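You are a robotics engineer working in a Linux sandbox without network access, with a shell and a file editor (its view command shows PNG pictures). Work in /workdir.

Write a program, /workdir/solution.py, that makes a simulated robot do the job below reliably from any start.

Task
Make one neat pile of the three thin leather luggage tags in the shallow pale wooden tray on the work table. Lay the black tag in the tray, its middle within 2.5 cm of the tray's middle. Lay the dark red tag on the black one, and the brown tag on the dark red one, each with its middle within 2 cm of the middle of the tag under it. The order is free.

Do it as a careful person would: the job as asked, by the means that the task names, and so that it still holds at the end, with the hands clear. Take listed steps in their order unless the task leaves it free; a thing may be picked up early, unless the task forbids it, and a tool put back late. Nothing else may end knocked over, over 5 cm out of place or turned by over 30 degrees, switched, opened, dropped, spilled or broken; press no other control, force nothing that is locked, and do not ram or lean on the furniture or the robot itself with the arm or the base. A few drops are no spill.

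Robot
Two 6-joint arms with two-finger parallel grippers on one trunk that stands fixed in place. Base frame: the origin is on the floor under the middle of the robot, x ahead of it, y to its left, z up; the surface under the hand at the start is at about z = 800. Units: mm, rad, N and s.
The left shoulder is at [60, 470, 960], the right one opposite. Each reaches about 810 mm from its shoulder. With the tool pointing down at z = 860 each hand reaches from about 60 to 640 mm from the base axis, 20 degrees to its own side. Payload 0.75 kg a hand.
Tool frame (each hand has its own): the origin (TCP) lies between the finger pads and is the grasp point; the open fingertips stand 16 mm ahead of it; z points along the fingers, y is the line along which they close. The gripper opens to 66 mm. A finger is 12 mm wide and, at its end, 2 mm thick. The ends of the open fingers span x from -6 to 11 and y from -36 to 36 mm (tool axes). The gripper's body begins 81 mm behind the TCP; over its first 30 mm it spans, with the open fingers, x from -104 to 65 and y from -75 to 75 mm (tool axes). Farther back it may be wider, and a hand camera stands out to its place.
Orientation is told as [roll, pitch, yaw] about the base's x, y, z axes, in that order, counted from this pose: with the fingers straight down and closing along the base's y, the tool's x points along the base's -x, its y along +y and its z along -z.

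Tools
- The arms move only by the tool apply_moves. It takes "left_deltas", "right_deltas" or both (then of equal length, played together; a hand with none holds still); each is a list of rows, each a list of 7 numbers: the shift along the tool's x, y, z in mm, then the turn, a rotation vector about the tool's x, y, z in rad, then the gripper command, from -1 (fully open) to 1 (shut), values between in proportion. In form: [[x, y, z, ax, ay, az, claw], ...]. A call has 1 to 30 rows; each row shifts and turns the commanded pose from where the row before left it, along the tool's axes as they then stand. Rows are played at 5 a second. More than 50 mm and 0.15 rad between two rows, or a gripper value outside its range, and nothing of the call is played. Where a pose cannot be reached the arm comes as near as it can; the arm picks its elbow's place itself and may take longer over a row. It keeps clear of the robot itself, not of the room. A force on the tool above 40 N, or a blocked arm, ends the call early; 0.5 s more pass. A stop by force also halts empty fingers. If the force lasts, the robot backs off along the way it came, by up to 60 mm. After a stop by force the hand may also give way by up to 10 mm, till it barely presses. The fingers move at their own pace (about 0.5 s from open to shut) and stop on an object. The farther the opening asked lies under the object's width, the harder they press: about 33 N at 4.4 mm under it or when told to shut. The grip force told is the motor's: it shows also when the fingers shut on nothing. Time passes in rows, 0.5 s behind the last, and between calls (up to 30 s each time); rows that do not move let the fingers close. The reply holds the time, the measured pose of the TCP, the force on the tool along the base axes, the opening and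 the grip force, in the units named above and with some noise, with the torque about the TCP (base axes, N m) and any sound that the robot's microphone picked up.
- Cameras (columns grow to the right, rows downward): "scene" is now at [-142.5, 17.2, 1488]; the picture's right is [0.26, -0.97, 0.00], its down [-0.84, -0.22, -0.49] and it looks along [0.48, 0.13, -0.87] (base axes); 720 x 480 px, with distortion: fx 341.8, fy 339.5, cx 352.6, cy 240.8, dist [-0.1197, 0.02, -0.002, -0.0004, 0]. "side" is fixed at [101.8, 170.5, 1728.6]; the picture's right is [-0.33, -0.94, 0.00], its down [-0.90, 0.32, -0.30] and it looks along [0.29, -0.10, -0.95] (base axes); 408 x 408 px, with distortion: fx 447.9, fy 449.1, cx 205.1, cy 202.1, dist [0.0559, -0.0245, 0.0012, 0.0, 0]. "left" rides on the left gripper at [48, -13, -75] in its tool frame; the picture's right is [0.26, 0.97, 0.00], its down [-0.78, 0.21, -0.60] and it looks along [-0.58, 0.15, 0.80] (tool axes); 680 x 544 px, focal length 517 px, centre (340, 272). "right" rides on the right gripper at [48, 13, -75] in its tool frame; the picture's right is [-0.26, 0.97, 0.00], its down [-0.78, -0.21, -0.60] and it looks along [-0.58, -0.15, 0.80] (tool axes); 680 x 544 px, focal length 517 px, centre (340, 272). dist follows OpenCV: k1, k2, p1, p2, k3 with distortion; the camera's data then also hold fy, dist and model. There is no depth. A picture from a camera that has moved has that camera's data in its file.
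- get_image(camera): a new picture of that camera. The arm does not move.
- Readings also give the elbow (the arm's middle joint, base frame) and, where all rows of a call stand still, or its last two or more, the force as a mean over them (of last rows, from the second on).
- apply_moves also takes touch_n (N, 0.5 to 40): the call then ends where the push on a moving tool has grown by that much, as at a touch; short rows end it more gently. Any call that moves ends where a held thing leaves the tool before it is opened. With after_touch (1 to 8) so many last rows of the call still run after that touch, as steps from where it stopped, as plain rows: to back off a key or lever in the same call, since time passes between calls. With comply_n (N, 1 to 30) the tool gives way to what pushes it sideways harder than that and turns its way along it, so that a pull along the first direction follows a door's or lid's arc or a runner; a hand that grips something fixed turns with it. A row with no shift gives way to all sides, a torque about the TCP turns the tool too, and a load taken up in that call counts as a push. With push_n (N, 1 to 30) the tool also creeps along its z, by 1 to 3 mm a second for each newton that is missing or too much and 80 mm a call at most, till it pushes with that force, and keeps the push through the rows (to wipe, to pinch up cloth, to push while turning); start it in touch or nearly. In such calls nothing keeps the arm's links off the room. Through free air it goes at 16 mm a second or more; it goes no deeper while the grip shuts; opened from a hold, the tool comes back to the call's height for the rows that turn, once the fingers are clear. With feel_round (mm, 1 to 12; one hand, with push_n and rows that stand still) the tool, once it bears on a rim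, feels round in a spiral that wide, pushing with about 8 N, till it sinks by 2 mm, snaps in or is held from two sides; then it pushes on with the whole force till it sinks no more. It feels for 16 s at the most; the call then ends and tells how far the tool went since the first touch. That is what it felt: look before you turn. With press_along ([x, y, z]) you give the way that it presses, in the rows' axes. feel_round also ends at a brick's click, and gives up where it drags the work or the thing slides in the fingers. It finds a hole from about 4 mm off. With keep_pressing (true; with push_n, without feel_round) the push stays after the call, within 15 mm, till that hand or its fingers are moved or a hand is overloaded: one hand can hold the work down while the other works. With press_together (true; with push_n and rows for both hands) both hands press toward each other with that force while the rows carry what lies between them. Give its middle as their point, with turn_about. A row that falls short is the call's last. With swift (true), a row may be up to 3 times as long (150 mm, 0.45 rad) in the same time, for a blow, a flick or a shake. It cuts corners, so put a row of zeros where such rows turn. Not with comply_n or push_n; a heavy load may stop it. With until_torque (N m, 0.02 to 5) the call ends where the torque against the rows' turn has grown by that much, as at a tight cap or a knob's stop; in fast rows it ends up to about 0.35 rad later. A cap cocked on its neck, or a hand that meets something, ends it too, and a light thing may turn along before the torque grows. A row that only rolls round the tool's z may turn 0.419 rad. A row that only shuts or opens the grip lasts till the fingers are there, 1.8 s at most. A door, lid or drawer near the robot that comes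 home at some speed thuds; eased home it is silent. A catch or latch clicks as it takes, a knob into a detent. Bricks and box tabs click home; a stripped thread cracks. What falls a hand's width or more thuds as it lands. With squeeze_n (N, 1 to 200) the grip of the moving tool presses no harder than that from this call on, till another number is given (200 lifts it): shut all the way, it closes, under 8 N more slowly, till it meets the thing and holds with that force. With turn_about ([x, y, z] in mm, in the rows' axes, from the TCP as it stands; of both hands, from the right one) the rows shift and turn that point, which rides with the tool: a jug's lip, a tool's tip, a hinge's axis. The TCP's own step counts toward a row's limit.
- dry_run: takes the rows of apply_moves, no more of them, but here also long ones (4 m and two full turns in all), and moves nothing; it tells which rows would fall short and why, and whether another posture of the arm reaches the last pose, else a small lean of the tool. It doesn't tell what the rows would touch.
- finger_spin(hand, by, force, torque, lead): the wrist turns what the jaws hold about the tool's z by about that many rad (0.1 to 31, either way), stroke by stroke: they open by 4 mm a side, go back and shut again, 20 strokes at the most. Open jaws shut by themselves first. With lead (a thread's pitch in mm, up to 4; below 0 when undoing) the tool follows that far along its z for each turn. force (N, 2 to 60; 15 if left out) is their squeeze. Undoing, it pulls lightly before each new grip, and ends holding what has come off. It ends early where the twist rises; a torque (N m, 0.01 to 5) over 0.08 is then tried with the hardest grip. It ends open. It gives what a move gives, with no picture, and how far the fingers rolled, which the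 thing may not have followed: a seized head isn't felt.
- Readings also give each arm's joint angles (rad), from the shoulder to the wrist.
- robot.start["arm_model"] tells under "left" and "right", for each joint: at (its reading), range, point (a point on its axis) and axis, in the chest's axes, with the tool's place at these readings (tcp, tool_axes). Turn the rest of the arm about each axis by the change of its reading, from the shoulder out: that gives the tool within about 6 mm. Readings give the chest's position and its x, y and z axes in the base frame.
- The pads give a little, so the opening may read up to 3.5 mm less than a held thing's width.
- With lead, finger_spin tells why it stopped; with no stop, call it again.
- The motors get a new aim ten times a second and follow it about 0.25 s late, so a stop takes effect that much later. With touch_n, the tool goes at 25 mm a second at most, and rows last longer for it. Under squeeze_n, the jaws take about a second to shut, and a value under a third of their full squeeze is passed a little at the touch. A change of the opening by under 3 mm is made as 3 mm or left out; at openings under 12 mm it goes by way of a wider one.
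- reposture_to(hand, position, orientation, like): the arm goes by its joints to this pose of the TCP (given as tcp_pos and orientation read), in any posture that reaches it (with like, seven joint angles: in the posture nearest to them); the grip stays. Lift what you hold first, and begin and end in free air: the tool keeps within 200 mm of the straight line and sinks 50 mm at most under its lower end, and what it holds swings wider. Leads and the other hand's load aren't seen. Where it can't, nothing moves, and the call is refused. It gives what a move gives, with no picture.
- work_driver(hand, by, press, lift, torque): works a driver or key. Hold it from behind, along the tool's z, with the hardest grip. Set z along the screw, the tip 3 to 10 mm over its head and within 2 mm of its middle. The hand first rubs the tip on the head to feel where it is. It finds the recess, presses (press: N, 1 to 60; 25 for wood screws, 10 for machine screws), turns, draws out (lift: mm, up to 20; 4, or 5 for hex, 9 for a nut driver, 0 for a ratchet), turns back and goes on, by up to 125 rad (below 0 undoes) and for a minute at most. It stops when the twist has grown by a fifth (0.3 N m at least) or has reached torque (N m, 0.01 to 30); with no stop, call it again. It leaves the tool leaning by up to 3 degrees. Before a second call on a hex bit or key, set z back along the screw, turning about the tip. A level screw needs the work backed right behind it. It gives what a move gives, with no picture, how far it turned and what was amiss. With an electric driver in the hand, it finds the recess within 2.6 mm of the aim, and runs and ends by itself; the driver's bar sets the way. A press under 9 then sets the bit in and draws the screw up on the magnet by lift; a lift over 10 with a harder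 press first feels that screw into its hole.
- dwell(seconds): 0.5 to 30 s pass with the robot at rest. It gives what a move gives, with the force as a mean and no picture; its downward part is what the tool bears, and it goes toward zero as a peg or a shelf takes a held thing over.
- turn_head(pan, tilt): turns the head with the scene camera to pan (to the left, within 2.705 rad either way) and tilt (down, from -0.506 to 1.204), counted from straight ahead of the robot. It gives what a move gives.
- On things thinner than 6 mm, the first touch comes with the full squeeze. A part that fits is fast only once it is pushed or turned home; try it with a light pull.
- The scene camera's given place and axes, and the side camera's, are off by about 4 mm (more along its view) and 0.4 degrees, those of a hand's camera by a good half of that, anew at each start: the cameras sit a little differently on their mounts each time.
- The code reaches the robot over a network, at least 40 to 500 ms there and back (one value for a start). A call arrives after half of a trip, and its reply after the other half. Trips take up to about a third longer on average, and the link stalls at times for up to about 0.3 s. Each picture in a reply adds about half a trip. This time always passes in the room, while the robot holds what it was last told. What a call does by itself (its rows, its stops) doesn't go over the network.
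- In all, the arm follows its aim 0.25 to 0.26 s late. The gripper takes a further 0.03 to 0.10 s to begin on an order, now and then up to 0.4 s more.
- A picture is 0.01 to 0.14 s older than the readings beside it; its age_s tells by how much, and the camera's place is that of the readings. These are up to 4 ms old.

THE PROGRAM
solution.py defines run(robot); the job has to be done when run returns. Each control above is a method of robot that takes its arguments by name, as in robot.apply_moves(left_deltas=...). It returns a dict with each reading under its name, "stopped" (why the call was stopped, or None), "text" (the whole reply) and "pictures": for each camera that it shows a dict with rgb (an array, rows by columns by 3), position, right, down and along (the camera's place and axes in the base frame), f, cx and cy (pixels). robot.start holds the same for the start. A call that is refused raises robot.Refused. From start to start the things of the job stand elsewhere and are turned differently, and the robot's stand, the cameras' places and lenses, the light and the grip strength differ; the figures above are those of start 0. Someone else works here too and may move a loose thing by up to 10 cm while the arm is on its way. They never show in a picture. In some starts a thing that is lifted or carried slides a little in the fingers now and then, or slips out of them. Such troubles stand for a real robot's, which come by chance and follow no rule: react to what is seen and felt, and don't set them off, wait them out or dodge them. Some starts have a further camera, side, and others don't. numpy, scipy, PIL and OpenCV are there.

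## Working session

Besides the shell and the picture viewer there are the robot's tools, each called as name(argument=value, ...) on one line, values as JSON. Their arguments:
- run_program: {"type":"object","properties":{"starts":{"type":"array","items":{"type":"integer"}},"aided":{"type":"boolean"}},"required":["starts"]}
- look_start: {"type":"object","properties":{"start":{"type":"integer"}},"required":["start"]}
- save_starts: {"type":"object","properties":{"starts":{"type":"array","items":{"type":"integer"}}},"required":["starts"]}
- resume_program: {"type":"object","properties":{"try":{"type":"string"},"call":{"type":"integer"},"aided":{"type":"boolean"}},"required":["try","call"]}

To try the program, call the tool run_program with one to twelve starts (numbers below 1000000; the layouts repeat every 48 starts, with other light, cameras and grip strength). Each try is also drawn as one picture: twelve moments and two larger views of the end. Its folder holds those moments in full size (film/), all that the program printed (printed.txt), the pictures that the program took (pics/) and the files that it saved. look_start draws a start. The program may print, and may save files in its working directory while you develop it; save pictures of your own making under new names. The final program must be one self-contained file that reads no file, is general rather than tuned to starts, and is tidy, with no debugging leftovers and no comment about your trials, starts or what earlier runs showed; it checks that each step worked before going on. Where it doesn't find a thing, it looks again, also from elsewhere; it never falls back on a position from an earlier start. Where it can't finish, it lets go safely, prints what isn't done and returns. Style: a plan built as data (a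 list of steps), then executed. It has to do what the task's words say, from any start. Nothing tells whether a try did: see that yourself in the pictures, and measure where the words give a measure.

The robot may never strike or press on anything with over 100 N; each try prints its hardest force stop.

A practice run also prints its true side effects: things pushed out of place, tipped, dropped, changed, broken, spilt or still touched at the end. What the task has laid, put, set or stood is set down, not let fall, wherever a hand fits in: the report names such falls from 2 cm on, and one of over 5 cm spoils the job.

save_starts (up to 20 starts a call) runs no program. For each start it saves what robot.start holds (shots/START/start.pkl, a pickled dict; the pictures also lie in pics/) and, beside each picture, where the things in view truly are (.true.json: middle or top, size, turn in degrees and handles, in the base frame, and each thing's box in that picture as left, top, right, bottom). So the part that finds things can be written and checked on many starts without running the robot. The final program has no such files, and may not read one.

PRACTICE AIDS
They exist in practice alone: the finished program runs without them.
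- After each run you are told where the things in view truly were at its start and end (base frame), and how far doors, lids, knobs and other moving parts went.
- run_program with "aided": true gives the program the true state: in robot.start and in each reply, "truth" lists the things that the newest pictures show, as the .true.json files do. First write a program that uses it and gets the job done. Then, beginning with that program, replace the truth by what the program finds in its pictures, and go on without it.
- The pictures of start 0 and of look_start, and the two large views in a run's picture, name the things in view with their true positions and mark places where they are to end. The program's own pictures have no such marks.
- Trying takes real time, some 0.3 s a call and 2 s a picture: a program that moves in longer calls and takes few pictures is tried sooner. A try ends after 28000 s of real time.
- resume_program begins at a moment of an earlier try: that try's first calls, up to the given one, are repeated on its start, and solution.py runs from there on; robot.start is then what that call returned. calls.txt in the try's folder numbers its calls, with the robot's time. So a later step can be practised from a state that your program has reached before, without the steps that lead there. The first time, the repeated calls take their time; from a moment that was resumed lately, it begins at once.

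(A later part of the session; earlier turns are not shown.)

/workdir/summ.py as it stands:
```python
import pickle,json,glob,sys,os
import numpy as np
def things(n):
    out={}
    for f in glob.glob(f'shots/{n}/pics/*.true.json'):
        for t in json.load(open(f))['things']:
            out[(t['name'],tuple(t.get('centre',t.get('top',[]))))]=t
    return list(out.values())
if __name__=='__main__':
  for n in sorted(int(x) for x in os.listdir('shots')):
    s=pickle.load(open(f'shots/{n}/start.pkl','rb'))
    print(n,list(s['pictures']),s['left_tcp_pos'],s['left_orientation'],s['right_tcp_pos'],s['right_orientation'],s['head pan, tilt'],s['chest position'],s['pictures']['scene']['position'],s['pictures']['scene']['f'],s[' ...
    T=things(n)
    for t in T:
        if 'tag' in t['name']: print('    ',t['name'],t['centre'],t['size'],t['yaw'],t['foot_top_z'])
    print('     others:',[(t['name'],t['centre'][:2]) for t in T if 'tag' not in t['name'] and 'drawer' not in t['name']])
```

```bash
cd /workdir && ls && cat mk.sh && wc -l src/* && cat src/a_head.py src/b_see.py
```

```text
dev.py
exp1.py
exp2.py
kin.py
lg
log.txt
mk.sh
mont.py
pics
runs
shots
solution.py
src
start0
summ.py
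t1.py
t10.py
t11.py
t12.py
t13.py
t2.py
t3.py
t4.py
t5.py
t6.py
t7.py
t8.py
t9.py
#!/bin/bash
cd /workdir
if [ "$1" = final ]; then cat src/[a-f]_*.py > solution.py; else cat src/[a-z]_*.py > solution.py; fi
  185 src/a_head.py
  166 src/b_see.py
  113 src/c_eye.py
  165 src/d_arm.py
  233 src/e_plan.py
  362 src/f_job.py
   55 src/z_dev.py
 1279 total
"""Pile the black, the dark red and the brown luggage tag in the wooden tray.

The head camera surveys the table and a plan, a list of steps, is made from what it shows.
Each step checks its own result; when one fails, the table is surveyed and planned anew.
The fine work is guided by the hand cameras, which read a tag's pose from its white label.

Lengths are in mm and poses are 4 x 4 matrices. A tag's frame has its origin in the middle
of its underside, x toward its pointed end and z up.
"""
from collections import namedtuple
from contextlib import suppress
from itertools import islice, product, takewhile

import cv2
import numpy as np
from scipy.ndimage import map_coordinates
from scipy.optimize import least_squares, linprog
from scipy.spatial.transform import Rotation

DEG = np.pi / 180
HANDS = ("left", "right")
PILE = ("black", "dark red", "brown")

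TABLE_Z = 800.0
TRAY_HALF = np.array([100.0, 65.0])
TRAY_RIM, TRAY_FLOOR, TRAY_WALL = 12.0, 4.0, 4.0
TAG_HALF = np.array([42.0, 22.0])
TAG_THICK = 5.0
TAG_OUTLINE = np.array([[-42, -22], [28, -22], [42, -12], [42, 12], [28, 22], [-42, 22]], float)
LABEL_MIDDLE = np.array([-14.0, 0.0, TAG_THICK])
LABEL_HALF = np.array([18.5, 16.5])
SQUARE = np.array([[-1, -1], [1, -1], [1, 1], [-1, 1]], float)
LABEL = LABEL_MIDDLE + np.c_[SQUARE * LABEL_HALF, np.zeros(4)]

# A hand's frame has the tool's axes; its origin lies between the fingertips' camera-side
# corners, which are the lowest points of a hand that leans.
TCP_TO_HAND = np.array([8.0, 0.0, 16.0])
POINTING_DOWN = np.diag([-1.0, 1.0, -1.0, 1.0])
FINGER_OUTLINE = np.array([[2.8, 37.1, -10], [0, 33.2, 0], [-10, 33.1, 0], [-11.8, 33.2, -10]])
BODY_CORNERS = np.array([[57, -75, -97], [57, 75, -97]], float)
WIDE_OPEN, PICK_OPENING, SLIDE_OPENING = 66.0, 56.0, 16.0
SQUEEZE = 20.0
LEANS = np.array([20, 26, 32, 37, 42, 46]) * DEG
CARRY_HEIGHT = 32.0
NEAT, CENTRED = 10.0, 15.0
MOST_PLANS = 25

# Red minus green, blue minus green and green, in a picture balanced to give the table this colour.
WOOD_COLOUR = np.array([210, 175, 125], np.float32)
TINTS = {"black": (1, 3, 86), "dark red": (76, 2, 82), "brown": (47, -25, 116),
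         "label": (-10, 18, 250), "lit wood": (35, -50, 180), "shaded wood": (27, -42, 120)}
TINT_SPREAD = np.array([10, 8, 30], np.float32)

# A grip holds a tag by its long edges: the hand faces along the tag (end 0) or against it
# (end pi), leans forward to reach farther, and takes hold that far short of the middle.
# To slide a tag the fingertips press on its top, and the hand may face any way.
Grip = namedtuple("Grip", "hand end lean short")
Step = namedtuple("Step", "action colour grip goal", defaults=(None, None))


class Setback(Exception):
    """A step did not do what it should."""


# ------------------------------------------------------------------ geometry

def frame(place=(0, 0, 0), turn=(0, 0, 0)):
    pose = np.eye(4)
    pose[:3, :3] = cv2.Rodrigues(np.array(turn, float))[0]
    pose[:3, 3] = place
    return pose


def flat(xy, z, yaw):
    return frame((xy[0], xy[1], z), (0, 0, yaw))


def yaw_of(pose):
    return np.arctan2(pose[1, 0], pose[0, 0])


def wrap(angle):
    return (angle + np.pi) % (2 * np.pi) - np.pi


def transform(pose, points):
    return np.asarray(points) @ pose[:3, :3].T + pose[:3, 3]


def at_height(points, z):
    points = np.asarray(points, float)
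    return np.concatenate([points, np.full(points.shape[:-1] + (1,), z)], axis=-1)


def difference(a, b):
    """The shift and the turn, along the outer axes, that lead from pose a to pose b."""
    turn = Rotation.from_matrix(b[:3, :3] @ a[:3, :3].T).as_rotvec()
    return np.r_[b[:3, 3] - a[:3, 3], turn]


def changed(pose, change):
    result = frame(turn=change[3:]) @ pose
    result[:3, 3] = pose[:3, 3] + change[:3]
    return result


def apart(a, b):
    return np.linalg.norm(a[:2, 3] - b[:2, 3])


def grid(xs, ys):
    return np.stack(np.meshgrid(xs, ys, indexing="ij"), axis=-1).astype(float)


def outside(pose, half, points):
    """How far points lie outside a rectangle, seen from above; below zero inside it."""
    c, s = np.cos(yaw_of(pose)), np.sin(yaw_of(pose))
    over = np.abs((np.asarray(points)[..., :2] - pose[:2, 3]) @ [[c, -s], [s, c]]) - half
    return np.linalg.norm(np.maximum(over, 0), axis=-1) + np.minimum(over.max(axis=-1), 0)


def lifted(pose, height):
    return frame((0, 0, height)) @ pose


def at_level(pose, z):
    return lifted(pose, z - pose[2, 3])


def backed(hand, distance):
    """A hand's pose drawn back level, against the way it faces."""
    ahead = np.cross(hand[:3, 1], (0, 0, 1))
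    return frame(-distance * ahead / np.linalg.norm(ahead)) @ hand


def holding(tag, grip):
    """The pose of the hand that has this grip on the tag."""
    return (tag @ frame(turn=(0, 0, grip.end)) @ frame((-grip.short, 0, 0), (0, -grip.lean, 0))
            @ POINTING_DOWN)


def between(start, goal, stride, turn):
    """Poses along the straight way from start to goal, the goal included."""
    change = difference(start, goal)
    count = int(max(np.linalg.norm(change[:3]) / stride, np.linalg.norm(change[3:]) / turn)) + 1
    return [changed(start, change * (k + 1) / count) for k in range(count)]


def border(tag):
    corners = at_height(TAG_OUTLINE, 0)
    return transform(tag, np.linspace(corners, np.roll(corners, 1, axis=0), 12).reshape(-1, 3))


def overlap(tag, other, margin=1.0):
    return outside(other, TAG_HALF, border(tag)).min() < margin


def in_tray(tag, tray):
    return outside(tray, TRAY_HALF, border(tag)).max() < 0


def on_wood(tag):
    """Whether a tag lies flat on the table or on the tray's floor."""
    return border(tag)[:, 2].max() < TABLE_Z + TRAY_FLOOR + 0.5


def ground(tray, tags, points):
    """The height, at each point, of the table, the tray or the uppermost of these tags."""
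    out = outside(tray, TRAY_HALF, points)
    heights = TABLE_Z + np.select([out > 0, out > -TRAY_WALL], [0, TRAY_RIM], TRAY_FLOOR)
    for tag in tags:
        top = tag[2, 3] + TAG_THICK - (points[..., :2] - tag[:2, 3]) @ tag[:2, 2] / tag[2, 2]
        heights = np.where(outside(tag, TAG_HALF, points) < 0, np.maximum(heights, top), heights)
    return heights


def resting(tag, tray, tags):
    """The tag at the height and tilt at which the table, the tray and these tags bear it."""
    level = flat(tag[:2, 3], 0, yaw_of(tag))
    spots = grid(np.linspace(-40, 38, 27), np.linspace(-20, 20, 15)).reshape(-1, 2)
    heights = ground(tray, tags, transform(level, at_height(spots, 0)))
    rise, tilt, z = linprog([0, 0, 1], -at_height(spots, 1), -heights, bounds=(None, None)).x
    return level @ frame((0, 0, z), np.arctan([tilt, -rise, 0]))


# ------------------------------------------------------------------ pictures

class View:
    """A picture together with its camera."""

    def __init__(self, picture):
        self.rgb = picture["rgb"]
        self.place = np.array(picture["position"], float)
        self.axes = np.array([picture["right"], picture["down"], picture["along"]], float).T
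        self.focal = np.array([picture["f"], picture.get("fy", picture["f"])])
        self.centre = np.array([picture["cx"], picture["cy"]]) - 0.5
        self.lens = np.array(picture.get("dist", np.zeros(5)), float)

    def pixels(self, points):
        local = (points - self.place) @ self.axes
        depth = np.maximum(local[..., 2], 1e-3)
        x, y = np.clip(local[..., 0] / depth, -2, 2), np.clip(local[..., 1] / depth, -2, 2)
        k1, k2, p1, p2, k3 = self.lens
        r = x * x + y * y
        gain = 1 + r * (k1 + r * (k2 + r * k3))
        bent = np.stack([x * gain + 2 * p1 * x * y + p2 * (r + 2 * x * x),
                         y * gain + 2 * p2 * x * y + p1 * (r + 2 * y * y)], axis=-1)
        return np.where(r[..., None] < 2.5, bent * self.focal + self.centre, -1000.0)

    def colours(self, points):
        """The colours at a two-dimensional array of points; black outside the picture."""
        return cv2.remap(self.rgb, self.pixels(points).astype(np.float32), None, cv2.INTER_LINEAR)


def bright_patches(rgb):
    """The outlines of all patches that are whiter than what surrounds them."""
    white = cv2.GaussianBlur(rgb.min(axis=2), (0, 0), 1)
    brightest = cv2.dilate(white, np.ones((17, 17)))
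    for level in (0.5 * brightest, 0.7 * brightest, *range(30, 250, 15)):
        mask = (white > level).astype(np.uint8)
        for outline in cv2.findContours(mask, cv2.RETR_LIST, cv2.CHAIN_APPROX_NONE)[0]:
            if len(outline) > 60 and cv2.contourArea(outline, True) < -400:
                yield outline


class TableMap:
    """The table as one picture shows it, redrawn from straight above at a pixel a mm."""

    CORNER = np.array([130, -560])
    POINTS = grid(np.arange(680), np.arange(1120)) + CORNER

    def __init__(self, view):
        self.view = view
        self.rgb = view.colours(at_height(self.POINTS, TABLE_Z + TAG_THICK))
        some = self.rgb[::6, ::6]
        hue, saturation, value = cv2.split(cv2.cvtColor(some, cv2.COLOR_RGB2HSV))
        wooden = (hue > 11) & (hue < 31) & (saturation > 45) & (value > 100)
        self.balance = WOOD_COLOUR / np.median(some[wooden], axis=0) if wooden.any() else 1.0

    def kinds(self, rgb):
        """For each kind of surface, how well the colours fit it, from 0 to 1."""
        tints = (rgb * self.balance) @ [[1, 0, 0], [-1, -1, 1], [0, 1, 0]]
        weights = {kind: (1 + (((tints - tint) / TINT_SPREAD) ** 2).sum(axis=-1)) ** -2
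                   for kind, tint in TINTS.items()}
        total = sum(weights.values())
        weights["wood"] = weights["lit wood"] + weights["shaded wood"]
        return {kind: weight / total for kind, weight in weights.items()}

    def kinds_at(self, points):
        return self.kinds(self.view.colours(points))

    def label_places(self):
        groups = []
        for outline in bright_patches(self.rgb):
            (column, row), sides, _ = cv2.minAreaRect(outline)
            filled = cv2.contourArea(outline) / (sides[0] * sides[1])
            if 25 < min(sides) and max(sides) < 48 and filled > 0.8:
                place = self.CORNER + (row, column)
                near = [group for group in groups if np.linalg.norm(group[0] - place) < 10]
                if near:
                    near[0].append(place)
                else:
                    groups.append([place])
        return [np.median(group, axis=0) for group in groups]

    def tags(self):
        """The tags whose labels show, by colour, each taken to lie on the table."""
        spots = grid(np.arange(-41, 42, 2), np.arange(-21, 22, 2)).reshape(-1, 2)
        leather = ((np.abs(spots - LABEL_MIDDLE[:2]) > LABEL_HALF + 2).any(axis=1)
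                   & (spots[:, 0] + 1.4 * np.abs(spots[:, 1]) < 58))
        spots = at_height(spots[leather], TAG_THICK / 2)
        best = {}
        for place in self.label_places():
            poses = [flat(place, TABLE_Z + TAG_THICK, yaw) @ frame(-LABEL_MIDDLE)
                     for yaw in np.arange(0, 360, 1.5) * DEG]
            kinds = self.kinds_at(np.array([transform(pose, spots) for pose in poses]))
            fits = np.array([kinds[colour].mean(axis=1) for colour in PILE])
            index = fits.max(axis=1).argmax()
            pose = poses[(fits[index] + fits.sum(axis=0)).argmax()]
            if fits.max() > best.get(PILE[index], (0.45,))[0] and self.stands_out(pose, spots):
                best[PILE[index]] = fits.max(), pose
        return {colour: pose for colour, (_, pose) in best.items()}

    def stands_out(self, tag, leather):
        """Whether the whole label is whiter than the leather, and wood lies round the tag."""
        label = LABEL_MIDDLE + at_height(grid(np.arange(-14, 15, 2), np.arange(-12, 13, 2)), 0)
        white, dark = (self.view.colours(transform(tag, spots)).min(axis=-1)
                       for spots in (label, leather[None]))
        around = transform(tag, at_height(grid(np.arange(-63, 64, 3), np.arange(-42, 43, 3)), 0))
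        wood = self.kinds_at(around)["wood"][outside(tag, TAG_HALF, around) > 8].mean()
        return np.percentile(white, 10) > 1.5 * np.percentile(dark, 85) and wood > 0.33

    def raised(self, tag, height):
        """Where a tag that was taken to lie on the table is, if it lies that much higher."""
        sight = self.view.place - tag[:3, 3]
        return frame(sight * height / sight[2]) @ tag

    def overhang(self, top, count):
        """How far any leather sticks out from under the top of a pile of so many tags."""
        spots = grid(np.arange(-75, 76, 1.5), np.arange(-54, 55, 1.5))
        points = transform(top, at_height(spots, TAG_THICK))
        kinds = self.kinds_at(points)
        beyond = np.min([outside(self.raised(top, depth), TAG_HALF, points)
                         for depth in np.linspace(0, count * TAG_THICK, 6)], axis=0)
        leather = (sum(kinds[colour] for colour in PILE[:count]) > 0.6) | (beyond < 0)
        leather = cv2.morphologyEx(leather.astype(np.uint8), cv2.MORPH_OPEN, np.ones((7, 7)))
        parts = cv2.connectedComponents(leather)[1]
        return beyond[parts == parts[len(parts) // 2, parts.shape[1] // 2]].max()

    def bare(self, cell):
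        """A grid of places, and whether wood shows at each."""
        wooden = self.kinds(cv2.blur(self.rgb, (cell, cell))[::cell, ::cell])["wood"] > 0.3
        return self.POINTS[::cell, ::cell], cv2.medianBlur(wooden.astype(np.uint8), 3) > 0

    def tray(self):
        """The tray's pose: where thin lines in the wood form a rectangle of its size."""
        _, rough = self.best_rim((490, 0), 560, 2.5, np.arange(0, 180, 2.5) * DEG)
        score, pose = self.best_rim(rough[:2, 3], 125, 1.0, yaw_of(rough) + np.arange(-3, 3.1, 0.5) * DEG)
        return pose if score > 0.014 else None

    def best_rim(self, middle, radius, cell, yaws):
        steps = np.arange(-radius, radius + cell / 2, cell)
        points = at_height(grid(steps, steps) + middle, TABLE_Z + 0.6 * TRAY_RIM)
        rgb = self.view.colours(points).astype(np.float32)
        wooden = self.kinds(cv2.GaussianBlur(rgb, (0, 0), 3 / cell))["wood"] > 0.5
        size = 2 * round(5 / cell) + 1
        wooden = cv2.erode(wooden.astype(np.float32), np.ones((size, size)))
        shade = np.log(rgb.sum(axis=2) + 30)
        lines = wooden * (cv2.GaussianBlur(shade, (0, 0), 1.2 / cell)
                          - cv2.GaussianBlur(shade, (0, 0), 3.0 / cell))
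        best = -1.0, None
        centre = (len(steps) - 1) / 2
        half = np.round((TRAY_HALF - 2) / cell).astype(int)
        for yaw in yaws:
            turning = cv2.getRotationMatrix2D((centre, centre), -yaw / DEG, 1)
            turned = cv2.warpAffine(np.dstack([lines, wooden]), turning, lines.shape)
            score = 0
            for axis in (0, 1):
                image = turned.transpose(1, 0, 2) if axis else turned
                along, shown = cv2.split(cv2.blur(image, (int(0.8 * half[1 - axis]) | 1, 1)))
                energy = cv2.GaussianBlur(along ** 2, (1, 0), sigmaX=0, sigmaY=2.5 / cell)
                evidence = np.log(np.sqrt(energy) + 0.002 + 0.004 * (1 - shown))
                for across, way in SQUARE.astype(int):
                    part = np.roll(evidence, (across * half[axis], way * (half[1 - axis] // 2)), (0, 1))
                    score = score + (part.T if axis else part) / 8
            i, j = np.unravel_index(score.argmax(), score.shape)
            if np.exp(score[i, j]) > best[0]:
                best = np.exp(score[i, j]), flat(middle, TABLE_Z, yaw) @ frame((steps[i], steps[j], 0))
        return best
```

```bash
cd /workdir && cat src/c_eye.py src/d_arm.py
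```

```text
def edge_line(grey, start, end, reach=4.0):
    """The straight edge near the line from start to end, and how far it is from straight."""
    length = np.linalg.norm(end - start)
    points = start + np.linspace(0.12, 0.88, max(8, int(length)))[:, None] * (end - start)
    normal = (end - start)[::-1] * (-1, 1) / length
    offsets = np.arange(-reach, reach + 0.1, 0.5)
    probes = points[:, None] + offsets[:, None] * normal
    slope = np.diff(map_coordinates(grey, [probes[..., 1], probes[..., 0]], order=1, mode="nearest"))
    slope *= np.sign(slope.sum())
    slope = np.maximum(slope - 0.3 * slope.max(axis=1, keepdims=True), 0) + 1e-9
    points += (slope @ (offsets[1:] - 0.25) / slope.sum(axis=1))[:, None] * normal
    dx, dy, x, y = cv2.fitLine(points.astype(np.float32), cv2.DIST_HUBER, 0.5, 0.01, 0.01).ravel()
    line = np.array([-dy, dx, dy * x - dx * y], float)
    return line, np.percentile(np.abs(points @ line[:2] + line[2]), 85)


def crossing(line, other):
    point = np.cross(line, other)
    return point[:2] / (point[2] or 1e-9)


def quadrangles(rgb):
    """The corners of all white four-sided patches that lie wholly in the picture."""
    grey = rgb.mean(axis=2)
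    found = []
    for outline in bright_patches(rgb):
        hull = cv2.convexHull(outline)
        corners = cv2.approxPolyDP(hull, 0.025 * cv2.arcLength(hull, True), True)
        if len(corners) != 4 or cv2.contourArea(outline) < 0.7 * cv2.contourArea(hull):
            continue
        corners = corners[:, 0].astype(float)
        if any(np.linalg.norm(corners.mean(0) - other.mean(0)) < 5 for other in found):
            continue
        for _ in range(2):
            lines, bends = zip(*(edge_line(grey, corners[i - 1], corners[i]) for i in range(4)))
            refined = np.array([crossing(lines[i], lines[(i + 1) % 4]) for i in range(4)])
            if np.abs(refined - corners).max() > 25:
                break
            corners = refined
        else:
            middles = (corners + np.roll(corners, 1, axis=0)) / 2
            if max(bends) < 0.9 and (middles > 3).all() and (middles < np.array(grey.shape[::-1]) - 4).all():
                found.append(corners)
    return found


class HandEye:
    """A hand camera; all that it tells is in the frame of its tool."""

    def __init__(self, link, hand):
        self.link, self.hand = link, hand
        self.mount = None

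    def view(self):
        view = View(self.link.call("get_image", camera=self.hand)["pictures"][self.hand])
        to_tool = np.linalg.inv(self.link.pose(self.hand))
        view.place, view.axes = transform(to_tool, view.place), to_tool[:3, :3] @ view.axes
        if self.mount:
            view.place, view.axes = self.mount
        return view

    def calibrate(self):
        """Find where the camera truly sits, from the outlines of the wide open fingertips."""
        if self.mount:
            return True
        view = self.view()
        grey = view.rgb[..., 0].astype(float)
        smooth = np.log(cv2.GaussianBlur(grey, (0, 0), 1.5) + 20)
        shifts = grid(np.arange(-50, 51, 2), np.arange(-50, 51, 2)).reshape(-1, 1, 2)
        model, seen = [], []
        for side in (-1, 1):
            outline = FINGER_OUTLINE * (1, side, 1)
            chain = view.pixels(outline)
            contrast = 0
            for start, end in zip(chain, chain[1:]):
                normal = 3 * side * (end - start)[::-1] * (-1, 1) / np.linalg.norm(end - start)
                probes = np.linspace(start, end, 10)[1:-1] + shifts
                light, dark = (map_coordinates(smooth, (probes + way * normal).T[::-1], order=1)
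                               for way in (1, -1))
                contrast = contrast + (light - dark).mean(axis=0)
            chain = chain + shifts[contrast.argmax()]
            lines, bends = zip(*(edge_line(grey, *ends, reach=7) for ends in zip(chain, chain[1:])))
            if max(bends) > 1.0:
                return False
            model += [outline[1], outline[2]]
            seen += [crossing(*lines[:2]), crossing(*lines[1:])]
        fit = least_squares(lambda error: (view.pixels(np.array(model) - error) - seen).ravel(), np.zeros(3))
        if np.abs(fit.fun).max() < 4 and np.abs(fit.x).max() < 12:
            self.mount = view.place + fit.x, view.axes
        return bool(self.mount)


def tag_in_view(view, expected, within=40.0, turned=25 * DEG):
    """The pose of the tag that lies about where it is expected, from its label; else None."""
    def moved(change):
        return expected @ frame(LABEL_MIDDLE + change[:3], change[3:]) @ frame(-LABEL_MIDDLE)

    predicted = view.pixels(transform(expected, LABEL))
    best = within, None
    for corners in quadrangles(view.rgb):
        orders = [np.roll(way, k, axis=0) for way in (corners, corners[::-1]) for k in range(4)]
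        corners = max(orders, key=lambda c: ((c - c.mean(0)) * (predicted - predicted.mean(0))).sum())

        def misfit(change):
            return np.r_[(view.pixels(transform(moved(change), LABEL)) - corners).ravel(), change[3:5]]

        fit = least_squares(misfit, np.zeros(6), x_scale=[1, 1, 1, 0.004, 0.004, 0.01], max_nfev=60)
        shift = np.linalg.norm(fit.x[:3])
        if np.abs(fit.fun[:8]).max() < 0.6 and np.linalg.norm(fit.x[3:]) < turned and shift < best[0]:
            best = shift, moved(fit.x)
    return best[1]


# ------------------------------------------------------------------ the arms

class Link:
    """The robot, with its newest readings."""

    def __init__(self, robot):
        self.robot, self.reading = robot, dict(robot.start)

    def call(self, control, **arguments):
        try:
            reply = getattr(self.robot, control)(**arguments)
        except self.robot.Refused as refusal:
            raise Setback(f"{control} was refused: {refusal}") from refusal
        self.reading.update(reply)
        return reply

    def pose(self, hand):
        turn = Rotation.from_euler("xyz", self.reading[f"{hand}_orientation"]).as_rotvec()
        return frame(self.reading[f"{hand}_tcp_pos"], turn) @ POINTING_DOWN @ frame(TCP_TO_HAND)


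class Arm:
    """One arm: what it reaches, and moves that allow for the lag of its soft joints."""

    FRICTION_LAG = np.array([3, 14, 5, 4, 4, 2]) * 1e-3
    FRICTION_TORQUE = 2.4
    WRIST_TO_TOOL = frame(turn=(0, -np.pi / 2, 0)) @ POINTING_DOWN

    def __init__(self, link, hand):
        self.link, self.hand = link, hand
        self.eye = HandEye(link, hand)
        model = link.reading["arm_model"][hand]
        chain = np.array([model["point"][1], model["point"][3], model["point"][5], model["tcp"]])
        self.shoulder = chain[0] + link.reading["chest position"]
        self.upper, self.fore, tool = np.linalg.norm(np.diff(chain, axis=0), axis=1)
        self.wrist_to_hand = TCP_TO_HAND + (0, 0, tool)
        self.side = np.sign(self.shoulder[1])
        self.home = holding(flat((340, 400 * self.side), TABLE_Z + 170, -0.6 * self.side),
                            Grip(hand, 0, 10 * DEG, 0))
        self.command = self.pose()
        self.directions, self.sag = np.zeros(6), np.zeros(6)
        self.touching = False
        self.opening = WIDE_OPEN

    def pose(self):
        return self.link.pose(self.hand)

    def holds_tag(self):
        """Whether the shut fingers stand a tag's width apart, less the give of their pads."""
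        gap = self.link.reading[f"{self.hand}_finger_gap"]
        return self.opening == 0 and -3.5 < gap - 2 * TAG_HALF[1] < 1.0

    def stretch(self, pose):
        return transform(pose, -self.wrist_to_hand) - self.shoulder

    def joints(self, pose):
        """Waist, shoulder, elbow and the three wrist angles for a pose of the hand."""
        wrist = self.stretch(pose)
        span = np.linalg.norm(wrist)
        near, far = (np.arccos(min(1.0, (a * a + span * span - b * b) / (2 * a * span)))
                     for a, b in ((self.upper, self.fore), (self.fore, self.upper)))
        waist, slope = np.arctan2(wrist[1], wrist[0]), np.arccos(wrist[2] / span)
        forearm = frame(turn=(0, 0, waist)) @ frame(turn=(0, slope + far - np.pi / 2, 0))
        w = forearm[:3, :3].T @ pose[:3, :3] @ self.WRIST_TO_TOOL[:3, :3].T
        return np.array([waist, slope - near, near + far, np.arctan2(w[1, 0], -w[2, 0]),
                         np.arccos(np.clip(w[0, 0], -1, 1)), np.arctan2(w[0, 1], w[0, 2])])

    def placed(self, joints):
        waist, shoulder, elbow, twist, bend, roll = joints
        return (frame(self.shoulder, (0, 0, waist)) @ frame(turn=(0, shoulder - np.pi / 2, 0))
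                @ frame((self.upper, 0, 0), (0, elbow, 0)) @ frame((self.fore, 0, 0), (twist, 0, 0))
                @ frame(turn=(0, bend, 0)) @ frame(turn=(roll, 0, 0))
                @ self.WRIST_TO_TOOL @ frame(self.wrist_to_hand))

    def reaches(self, way, slack=0.0):
        """Whether a way stays clear of full stretch, joint limits and a straight wrist."""
        longest = 0.94 * (self.upper + self.fore) + slack
        if not all(130 - slack < np.linalg.norm(self.stretch(pose)) < longest for pose in way):
            return False
        poses = way[:1] + [p for a, b in zip(way, way[1:]) for p in between(a, b, 40, 0.25)]
        joints = np.array([self.joints(pose) for pose in poses])
        give = slack / 100
        return bool((np.abs(joints[:, [0, 3, 4, 5]]) < np.array([1.8, 2.2, 1.9, 2.7]) + give).all()
                    and (joints[:, 4] > 0.3 - give).all()
                    and (np.abs(np.diff(joints, axis=0)) < 1.0).all())

    def play(self, poses, rest=1, **options):
        """Command the hand through these poses, and let it rest for some rows."""
        claw = 1 - 2 * self.opening / WIDE_OPEN
        way = [self.command]
        for pose in poses:
            way += between(way[-1], pose, 45, 0.14)
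        way += [way[-1]] * rest
        tcps = [pose @ frame(-TCP_TO_HAND) for pose in way]
        rows = [difference(np.eye(4), np.linalg.inv(a) @ b).tolist() + [claw]
                for a, b in zip(tcps, tcps[1:])]
        for first in range(0, len(rows), 30):
            part = rows[first:first + 30]
            reply = self.link.call("apply_moves", **{f"{self.hand}_deltas": part}, **options)
            if reply["stopped"]:
                self.command, self.directions = self.pose(), np.zeros(6)
                raise Setback(reply["stopped"])
            self.command = way[first + len(part)]

    def go(self, *goals, stride=30.0):
        """Move through the goals, leading each joint by its friction and the hand by its sag."""
        way = [self.pose()]
        for goal in goals:
            way += between(way[-1], goal, stride, stride / 300)
        before = self.joints(way[0])
        if not self.touching:
            sag = difference(self.placed(before + self.FRICTION_LAG * self.directions), self.command)
            self.sag = np.r_[np.clip(sag[:3], -35, 35), np.clip(sag[3:], -0.08, 0.08)]
        self.touching = False
        commands = []
        for pose in way[1:]:
            joints = self.joints(pose)
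            turning = np.abs(joints - before) > 0.002
            self.directions = np.where(turning, np.sign(joints - before), self.directions)
            before = np.where(turning, joints, before)
            commands.append(changed(self.placed(joints + self.FRICTION_LAG * self.directions), self.sag))
        self.play(commands)

    def settle(self, goal, within, stride=12.0, tries=3):
        """Move to the goal and correct until the readings agree with it."""
        for _ in range(tries):
            off = difference(self.pose(), goal)
            if np.linalg.norm(off[:3]) > within or np.linalg.norm(off[3:]) > within * 0.4 * DEG:
                self.go(goal, stride=stride)

    def nudge(self, shift):
        """Shift the command slowly and as it is, without any correction."""
        self.play(between(self.command, frame(shift) @ self.command, 6, 1), rest=0)

    def open_to(self, opening):
        self.opening = opening
        self.play([], squeeze_n=SQUEEZE)

    def touch_down(self, lowest, steps=3):
        """Sink in short steps, at most to the given height; tell whether the hand came to bear.

        It bears when it has not followed the last so many steps, which are then taken back.
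        """
        lever = np.linalg.norm(self.stretch(self.pose())[:2]) / 1000
        lead = np.linalg.norm(self.pose()[:2, 3] - self.shoulder[:2]) / 100
        heights = [self.pose()[2, 3]]
        self.touching = True
        while heights[-1] > lowest and len(heights) < 15 * steps:
            self.nudge((0, 0, -lead / steps))
            heights.append(self.pose()[2, 3])
            pushing = self.link.reading[f"{self.hand}_wrist_force"][2] * lever > self.FRICTION_TORQUE
            if pushing and len(heights) > steps and heights[-1 - steps] - heights[-1] < lead / 4:
                self.nudge((0, 0, lead))
                return True
        return False

    def rise(self, height):
        self.settle(lifted(self.pose(), height), height / 3, stride=height / 3)

    def park(self):
        if np.linalg.norm(difference(self.pose(), self.home)[:3]) > 30:
            clear = at_level(backed(self.pose(), 20), max(self.pose()[2, 3], TABLE_Z + 110))
            self.go(clear, self.home)
```

```bash
cd /workdir && cat src/e_plan.py src/z_dev.py; cat t7.py lg
```

```text
# ------------------------------------------------------------------ planning

def viewpoint(hand, grip, height):
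    """A pose above and behind a grip, from which the hand camera sees the whole label."""
    return lifted(backed(hand, height * np.tan(grip.lean + 20 * DEG)), height)


def waiting_pose(hand):
    """Where a hand can wait before it lays a tag, leaving the goal in the head camera's view."""
    return at_level(backed(hand, 130), TABLE_Z + CARRY_HEIGHT)


def beneath(tags, colour):
    """The colours of the tags that bear this one; tags are listed from the bottom up."""
    borne = [colour]
    for name in reversed(list(takewhile(colour.__ne__, tags))):
        if any(overlap(tags[name], tags[other], -1) for other in borne):
            borne.append(name)
    return borne[1:]


class Planner:
    """Makes the list of steps that leads from a surveyed table to the finished pile."""

    CELL = 8
    RELAY_COST = 3.0
    CRAMPED_COST = 2.5

    def __init__(self, arms, table, tray, tags, pile, failed_grips):
        self.arms, self.tray, self.tags = arms, tray, tags
        self.pile, self.failed_grips = pile, failed_grips
        self.places, bare = table.bare(self.CELL)
        ours = np.min([outside(tray, TRAY_HALF, self.places)]
                      + [outside(tag, TAG_HALF, self.places) for tag in tags.values()], axis=0)
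        foreign = ~bare & (ours > 16)
        behind_front_edge = np.cumsum(bare, axis=0) * self.CELL > 60
        self.things = self.places[foreign & behind_front_edge]
        self.off_limits = self.places[foreign | ~behind_front_edge]
        self.room = self.CELL * cv2.distanceTransform((bare & (ours > 0)).astype(np.uint8), cv2.DIST_L2, 5)
        self.rated = {}

    def steps(self, piling_hand):
        wanted = PILE[len(self.pile):]
        if wanted and wanted[0] not in self.tags:
            raise Setback(f"the {wanted[0]} tag is not to be seen")
        loose = [colour for colour in reversed(self.tags) if colour in wanted]
        on_site = [colour for colour in loose if self.on_site(self.tags[colour])]
        if self.pile and not on_site and apart(self.tags[PILE[0]], self.tray) > CENTRED:
            return self.slide(self.pile[-1], self.tray[:2, 3] - self.tags[PILE[0]][:2, 3])
        for colour in loose:
            in_the_way = colour in on_site or wanted[0] in beneath(self.tags, colour)
            if in_the_way or colour == wanted[0]:
                shift = self.loosening(colour)
                if shift is not None:
                    return self.slide(colour, shift)
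            if in_the_way and colour != wanted[0]:
                return self.relay(colour)
        return self.piling(list(takewhile(self.tags.__contains__, wanted)), piling_hand)

    def on_site(self, tag):
        """Whether a loose tag lies on the pile or where the pile is to be."""
        return (outside(self.tray, 0, border(tag)).min() < 48
                or any(overlap(tag, self.tags[colour], 10) for colour in self.pile))

    def piling(self, wanted, piling_hand):
        if not wanted:
            return []
        hand, goal = self.pile_pose(wanted, piling_hand)
        steps = []
        for colour in wanted:
            if steps and self.cramped(colour):
                break
            _, grip = self.best_grip(colour, self.tags[colour], hand, goal)
            if grip is None:
                steps += self.relay(colour, hand, goal)
                _, grip = self.best_grip(colour, steps[-1].goal, hand, goal)
            steps += [Step("pick", colour, grip), Step("lay on pile", colour, grip, goal),
                      Step("check pile", colour)]
        return steps

    # -------------------------------------------------------------- grips

    def can_reach(self, tag, grip):
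        arm, hand = self.arms[grip.hand], holding(tag, grip)
        return (transform(hand, BODY_CORNERS)[:, 2].min() > TABLE_Z + TRAY_RIM + 6
                and arm.reaches([arm.home, viewpoint(hand, grip, 75), hand, lifted(hand, CARRY_HEIGHT)]))

    def can_carry(self, tag, grip, goal, to_pile):
        arm, start, end = self.arms[grip.hand], holding(tag, grip), holding(goal, grip)
        return (arm.reaches([lifted(start, CARRY_HEIGHT), lifted(end, CARRY_HEIGHT), end])
                and (not to_pile or arm.reaches([end, waiting_pose(end)])))

    def posture_cost(self, tag, grip):
        """What speaks against a hand's pose: its lean, and other things under its body."""
        length = 70 + 160 * np.sin(grip.lean)
        body = tag @ frame(turn=(0, 0, grip.end)) @ frame((-grip.short - length / 2, 0, 0))
        clearance = outside(body, (length / 2, 75), self.things).min(initial=99)
        return 12 * (grip.lean - LEANS[0]) ** 2 + 0.1 * np.clip(25 - clearance, 0, 50)

    def grips(self, colour, tag, tags):
        """The grips within reach, the best first: their cost, the part due to cramped fingers, the grip."""
        key = colour, tag.tobytes()
        if key not in self.rated:
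            spots = grid(np.arange(-44, 45, 2), np.r_[-40:-21:2, 22:41:2])
            points = transform(tag, at_height(spots, 0))
            others = [other for name, other in tags.items() if name != colour]
            blocked = spots[ground(self.tray, others, points) > points[..., 2] + TAG_THICK / 2]
            rated = []
            for end, short in product((0, np.pi), (9, 2, 18, 27)):
                sweep = frame(turn=(0, 0, end)) @ frame((2.5 - short, 0, 0))
                room = outside(sweep, (6.5, PICK_OPENING / 2 + 2), blocked).min(initial=99)
                cramp = 0.7 * max(6 - room, 0)
                for hand, lean in product(HANDS, LEANS):
                    grip = Grip(hand, end, lean, short)
                    failures = sum(np.mean([a == b for a, b in zip(grip, failed)]) ** 2
                                   for failed in self.failed_grips[colour])
                    if self.can_reach(tag, grip):
                        cost = cramp + self.posture_cost(tag, grip) + 0.15 * abs(short - 9) + 2 * failures
                        rated.append((cost, cramp, grip))
            least = min([cramp for _, cramp, _ in rated], default=0)
            self.rated[key] = sorted(r for r in rated if r[1] <= max(least + 0.5, self.CRAMPED_COST))
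        return self.rated[key]

    def best_grip(self, colour, tag, hand, goal):
        """The cost of taking a tag straight to the pile, and the grip; None if there is none."""
        for cost, _, grip in self.grips(colour, tag, self.tags):
            if grip.hand == hand and self.can_carry(tag, grip, goal, True):
                return cost + self.posture_cost(goal, grip) / 2, grip
        return np.inf, None

    def pile_pose(self, wanted, piling_hand):
        """The hand that does the piling, and the pose that it gives the tags."""
        options = []
        for hand in HANDS:
            if self.pile:
                top = self.tags[self.pile[-1]]
                goals = [(10.0 * (hand != piling_hand) + 8 * flip, top @ frame(turn=(0, 0, flip * np.pi)))
                         for flip in (0, 1)]
            else:
                goals = [(0.3 * abs(np.sin(turn)), self.tray @ frame((0, 0, TRAY_FLOOR), (0, 0, turn)))
                         for turn in np.arange(0, 360, 10) * DEG]
            for cost, goal in goals:
                grips = (Grip(hand, end, lean, short) for short, lean, end in product((9, 18, 27), LEANS, (0, np.pi)))
                easiest = next((grip for grip in grips if self.can_carry(goal, grip, goal, True)), None)
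                if easiest:
                    by_relay = self.RELAY_COST + 1.5 * self.posture_cost(goal, easiest) + 0.15 * (easiest.short - 9)
                    direct = [self.best_grip(colour, self.tags[colour], hand, goal) for colour in wanted]
                    options.append((cost + sum(price if grip else by_relay for price, grip in direct), hand, goal))
        if not options:
            raise Setback("the tray's middle is out of reach")
        return min(options, key=lambda option: option[0])[1:]

    # -------------------------------------------------------------- detours

    def relay(self, colour, hand=None, goal=None):
        """Steps that lay a tag on a free spot, from which the given hand can take it to the goal."""
        tag = self.tags[colour]
        places, room = self.places[::3, ::3].reshape(-1, 2), self.room[::3, ::3].ravel()
        toward = (tag if goal is None else goal)[:2, 3]
        cost = (np.linalg.norm(places - tag[:2, 3], axis=1) + 0.5 * np.linalg.norm(places - toward, axis=1)
                + 4 * np.maximum(85 - room, 0))
        grips = [rated for name in HANDS
                 for rated in islice((r for r in self.grips(colour, tag, self.tags) if r[2].hand == name), 4)]
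        spots = [(cost[k] + 60 * abs(turn) + 200 * price, k, turn, grip) for k in np.flatnonzero(room > 60)
                 for turn in np.arange(-150, 181, 30) * DEG for price, _, grip in grips]
        for _, k, turn, grip in sorted(spots):
            spot = flat(places[k], TABLE_Z, yaw_of(tag) + turn)
            if self.can_carry(tag, grip, spot, False) and (goal is None or self.serves(spot, hand, goal)):
                if goal is None or self.best_grip(colour, spot, hand, goal)[1]:
                    return [Step("pick", colour, grip), Step("lay aside", colour, grip, spot)]
        raise Setback(f"the {colour} tag is out of reach")

    def serves(self, spot, hand, goal):
        """Whether an easy grip takes a tag from the spot to the goal, even from a little off the spot."""
        key = hand, goal.tobytes()
        if key not in self.rated:
            grips = (Grip(hand, end, lean, short) for short, lean, end in product((9, 18, 27), LEANS, (0, np.pi)))
            self.rated[key] = list(islice((grip for grip in grips if self.can_carry(goal, grip, goal, True)), 3))
        near = [frame((x, y, 0)) @ spot for x, y in 15 * SQUARE]
        return any(all(self.can_reach(tag, grip) and self.can_carry(tag, grip, goal, False) for tag in near)
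                   for grip in self.rated[key])

    def cramp(self, colour, tag, tags):
        return min([cramp for _, cramp, _ in self.grips(colour, tag, tags)], default=np.inf)

    def cramped(self, colour):
        """Whether a tag can hardly be gripped where it lies."""
        return (self.cramp(colour, self.tags[colour], self.tags) > self.CRAMPED_COST
                or len(self.failed_grips[colour]) > 1)

    def loosening(self, colour):
        """The shift that gives the fingers room at a cramped tag; None if none is needed or helps."""
        if not self.cramped(colour):
            return None
        now = self.cramp(colour, self.tags[colour], self.tags) + 2 * len(self.failed_grips[colour])
        best = now, None
        for distance, angle in product((10, 18, 28, 40, 60, 90), np.arange(0, 360, 30) * DEG):
            angle += yaw_of(self.tray)
            shift = distance * np.array([np.cos(angle), np.sin(angle)])
            if 0.02 * distance < best[0] and self.slid(colour, shift / 2) and (tags := self.slid(colour, shift)):
                grips = self.grips(colour, tags[colour], tags)
                if grips and (cost := 0.02 * distance + grips[0][1] + 0.2 * grips[0][0]) < best[0]:
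                    best = cost, shift
        return best[1]

    def slid(self, colour, shift):
        """The tags after one has slid, taking those under it along; None if anything is in their way."""
        tags = dict(self.tags)
        moving = beneath(tags, colour)[::-1] + [colour]
        for k, name in enumerate(moving):
            old = tags[name]
            others = [tag for other, tag in tags.items() if other not in moving[k:]]
            tags[name] = resting(frame((*shift, 0)) @ old, self.tray, others)
            margins = [outside(tag, 0, self.off_limits).min(initial=99) for tag in (old, tags[name])]
            if tags[name][2, 3] > old[2, 3] + 0.5 or margins[1] <= min(margins[0], 50):
                return None
        return tags

    def slide(self, colour, shift):
        tag = self.tags[colour]
        goal = frame((*shift, 0)) @ tag
        grips = [Grip(hand, end, lean, 0) for hand, end, lean in product(HANDS, np.arange(0, 360, 30) * DEG, LEANS)]
        grips = [grip for grip in grips if self.can_reach(tag, grip) and self.can_reach(goal, grip)]
        if not grips:
            raise Setback(f"the {colour} tag is out of reach")

        def cost(grip):
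            stretch = np.linalg.norm(self.arms[grip.hand].stretch(holding(tag, grip)))
            return self.posture_cost(tag, grip) + stretch / 200 + self.failed_grips[colour].count(grip)

        return [Step("slide", colour, min(grips, key=cost), goal)]




# ---- development logging only
import time as _time
np.set_printoptions(suppress=True, precision=1, linewidth=200)
def _p(T):
    if T is None: return 'None'
    e = Rotation.from_matrix(T[:3, :3]).as_euler('ZYX', degrees=True)
    return f"{T[:3,3]} ypr{e}"
def _d(d): return f"{d[:3]} {d[3:]/DEG}"
def _wrap(cls, name, after=None, before=None):
    f = getattr(cls, name)
    def g(self, *a, **k):
        if before: before(self, *a, **k)
        r = f(self, *a, **k)
        if after: after(self, r, *a, **k)
        return r
    setattr(cls, name, g)
_n = [0]
_log = open('log.txt', 'w')
def _pr(*a): print(f"[{_n[0]}]", *a, file=_log, flush=True)
def _call(self, r, control, **k):
    _n[0] += 1
    if r.get('stopped'): _pr('STOPPED', r['stopped'])
    for l in r['text'].splitlines():
        if any(w in l for w in ('sound', 'short', 'heard', 'microphone')): _pr('TEXT', l)
    if 'truth' in r:
        now = [f"{t['name'][-4:]}{[int(x) for x in t['centre']]} {t['yaw']:.0f} t{t['tilt']}" for t in r['truth'] if 'tag' in t['name']]
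        new = [x for x in now if x not in _last]
        if new: _pr('           truth', *new)
        _last[:] = now
_last = []
_wrap(Link, 'call', _call)
_wrap(Arm, 'go', lambda s, r, *g, **k: _pr('      go', s.hand[0], s.pose()[:3, 3], 'err', _d(difference(g[-1], s.pose())), 'F', s.link.reading[s.hand + '_wrist_force'], 'gap', s.link.reading[s.hand + '_finger_gap'], 't', s.link.reading['t']))
_wrap(Arm, 'open_to', lambda s, r, o: _pr('   open_to', o, 'gap', s.link.reading[s.hand + '_finger_gap'], s.link.reading[s.hand + '_gripper_force'], s.pose()[:3, 3]))
_wrap(Arm, 'touch_down', lambda s, r, l, n=3: _pr('   touched', r, s.pose()[:3, 3], 'lowest', round(l, 1)))
_wrap(Arm, 'play', lambda s, r, p, **k: k.get('rest') == 0 and _pr('       sink', s.pose()[:3, 3], 'F', s.link.reading[s.hand + '_wrist_force'], 'tq', round(s.link.reading[s.hand + '_wrist_force'][2] * np.linalg.norm(s.stretch(s.pose())[:2]) / 1000, 1)))
_wrap(Job, 'hand_for', lambda s, r, arm, g, gr: _pr('   hand_for', _p(g), '->', r[:3, 3]))
_wrap(HandEye, 'calibrate', lambda s, r: _pr('   calibrate', s.hand, r, s.mount and s.mount[0]))
_wrap(Job, 'sight_tag', lambda s, r, arm, e, w: _pr('   sight', _p(r), '' if r is None else 'hand in tag ' + _p(np.linalg.inv(r) @ arm.pose() @ POINTING_DOWN)))
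def _hb(s, arm): s._h = s.held
_wrap(Job, 'check_hold', lambda s, r, arm: _pr('   hold', 'UNSEEN' if s._h is s.held else '', _p(np.linalg.inv(s.held) @ POINTING_DOWN)), _hb)
_wrap(Job, 'survey', lambda s, r: _pr(' survey tray', _p(s.tray), ' | '.join(c[:3] + ('' if c in s.seen else '?') + _p(t) for c, t in s.tags.items()), len(s.pile)))
_wrap(Job, 'tray_has_stayed', lambda s, r: _pr('   stayed', r))
_wrap(Job, 'look_at_site', lambda s, r, c: _pr('   site', _p(s.tray), s.pile and _p(s.tags[s.pile[-1]])))
_wrap(Job, 'note_offset', lambda s, r, h, a, b: _pr('   offset', h, _d(difference(a, b))))
_wrap(TableMap, 'overhang', lambda s, r, t, c: _pr('   overhang', round(r, 1), _p(t)))
_wrap(TableMap, 'best_rim', lambda s, r, m, rad, *a: rad < 200 and _pr('   rim score', round(float(r[0]), 4), _p(r[1])))
def _st(x): return f"{x.action} {x.colour} " + (f"{x.grip.hand} end{x.grip.end:.0f} lean{x.grip.lean/DEG:.0f} short{x.grip.short} " if x.grip else '') + (_p(x.goal) if x.goal is not None else '')
_wrap(Job, 'plan', lambda s, r: _pr('PLAN', '; '.join(_st(x) for x in r if x.action.startswith('lay'))))
for _a in ('slide', 'pick', 'lay_aside', 'lay_on_pile', 'check_pile'):
    _wrap(Job, _a, before=lambda s, x: _pr('STEP', _st(x)))
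def _si(self, *a):
    Exception.__init__(self, *a); _pr('SETBACK', *a)
Setback.__init__ = _si
import pickle,time,sys
from summ import things
from solution import *
from solution import _st
class R: pass
for n in range(20):
    r=R(); r.start=pickle.load(open(f'shots/{n}/start.pkl','rb'))
    j=Job(r); j.table=TableMap(View(r.start['pictures']['scene']))
    T=things(n); tr=[t for t in T if t['name']=='leather tag tray'][0]
    j.tray=flat(tr['centre'],800,tr['yaw']*DEG)
    j.tags={c:flat(t['centre'],800,-np.pi/2) for c,t in zip(PILE,[t for t in T if t['name']=='leather luggage tag'])}
    t0=time.time()
    try: print(n,' | '.join(_st(x).replace('lay ','').replace('  ',' ').replace('short9 ','')[:-10] for x in j.plan() if x.action.startswith('lay')),round(time.time()-t0,1))
    except Setback as e: print(n,e,round(time.time()-t0,1))
#!/bin/bash
# lg RUN [full]
f=$(ls -d /workdir/runs/$1*/log.txt | head -1)
if [ "$2" = full ]; then sed 's/  */ /g' $f | cut -c1-${3:-190}; else grep -v ' go \|rim score\| sink ' $f | sed 's/  */ /g' | cut -c1-190; fi
```

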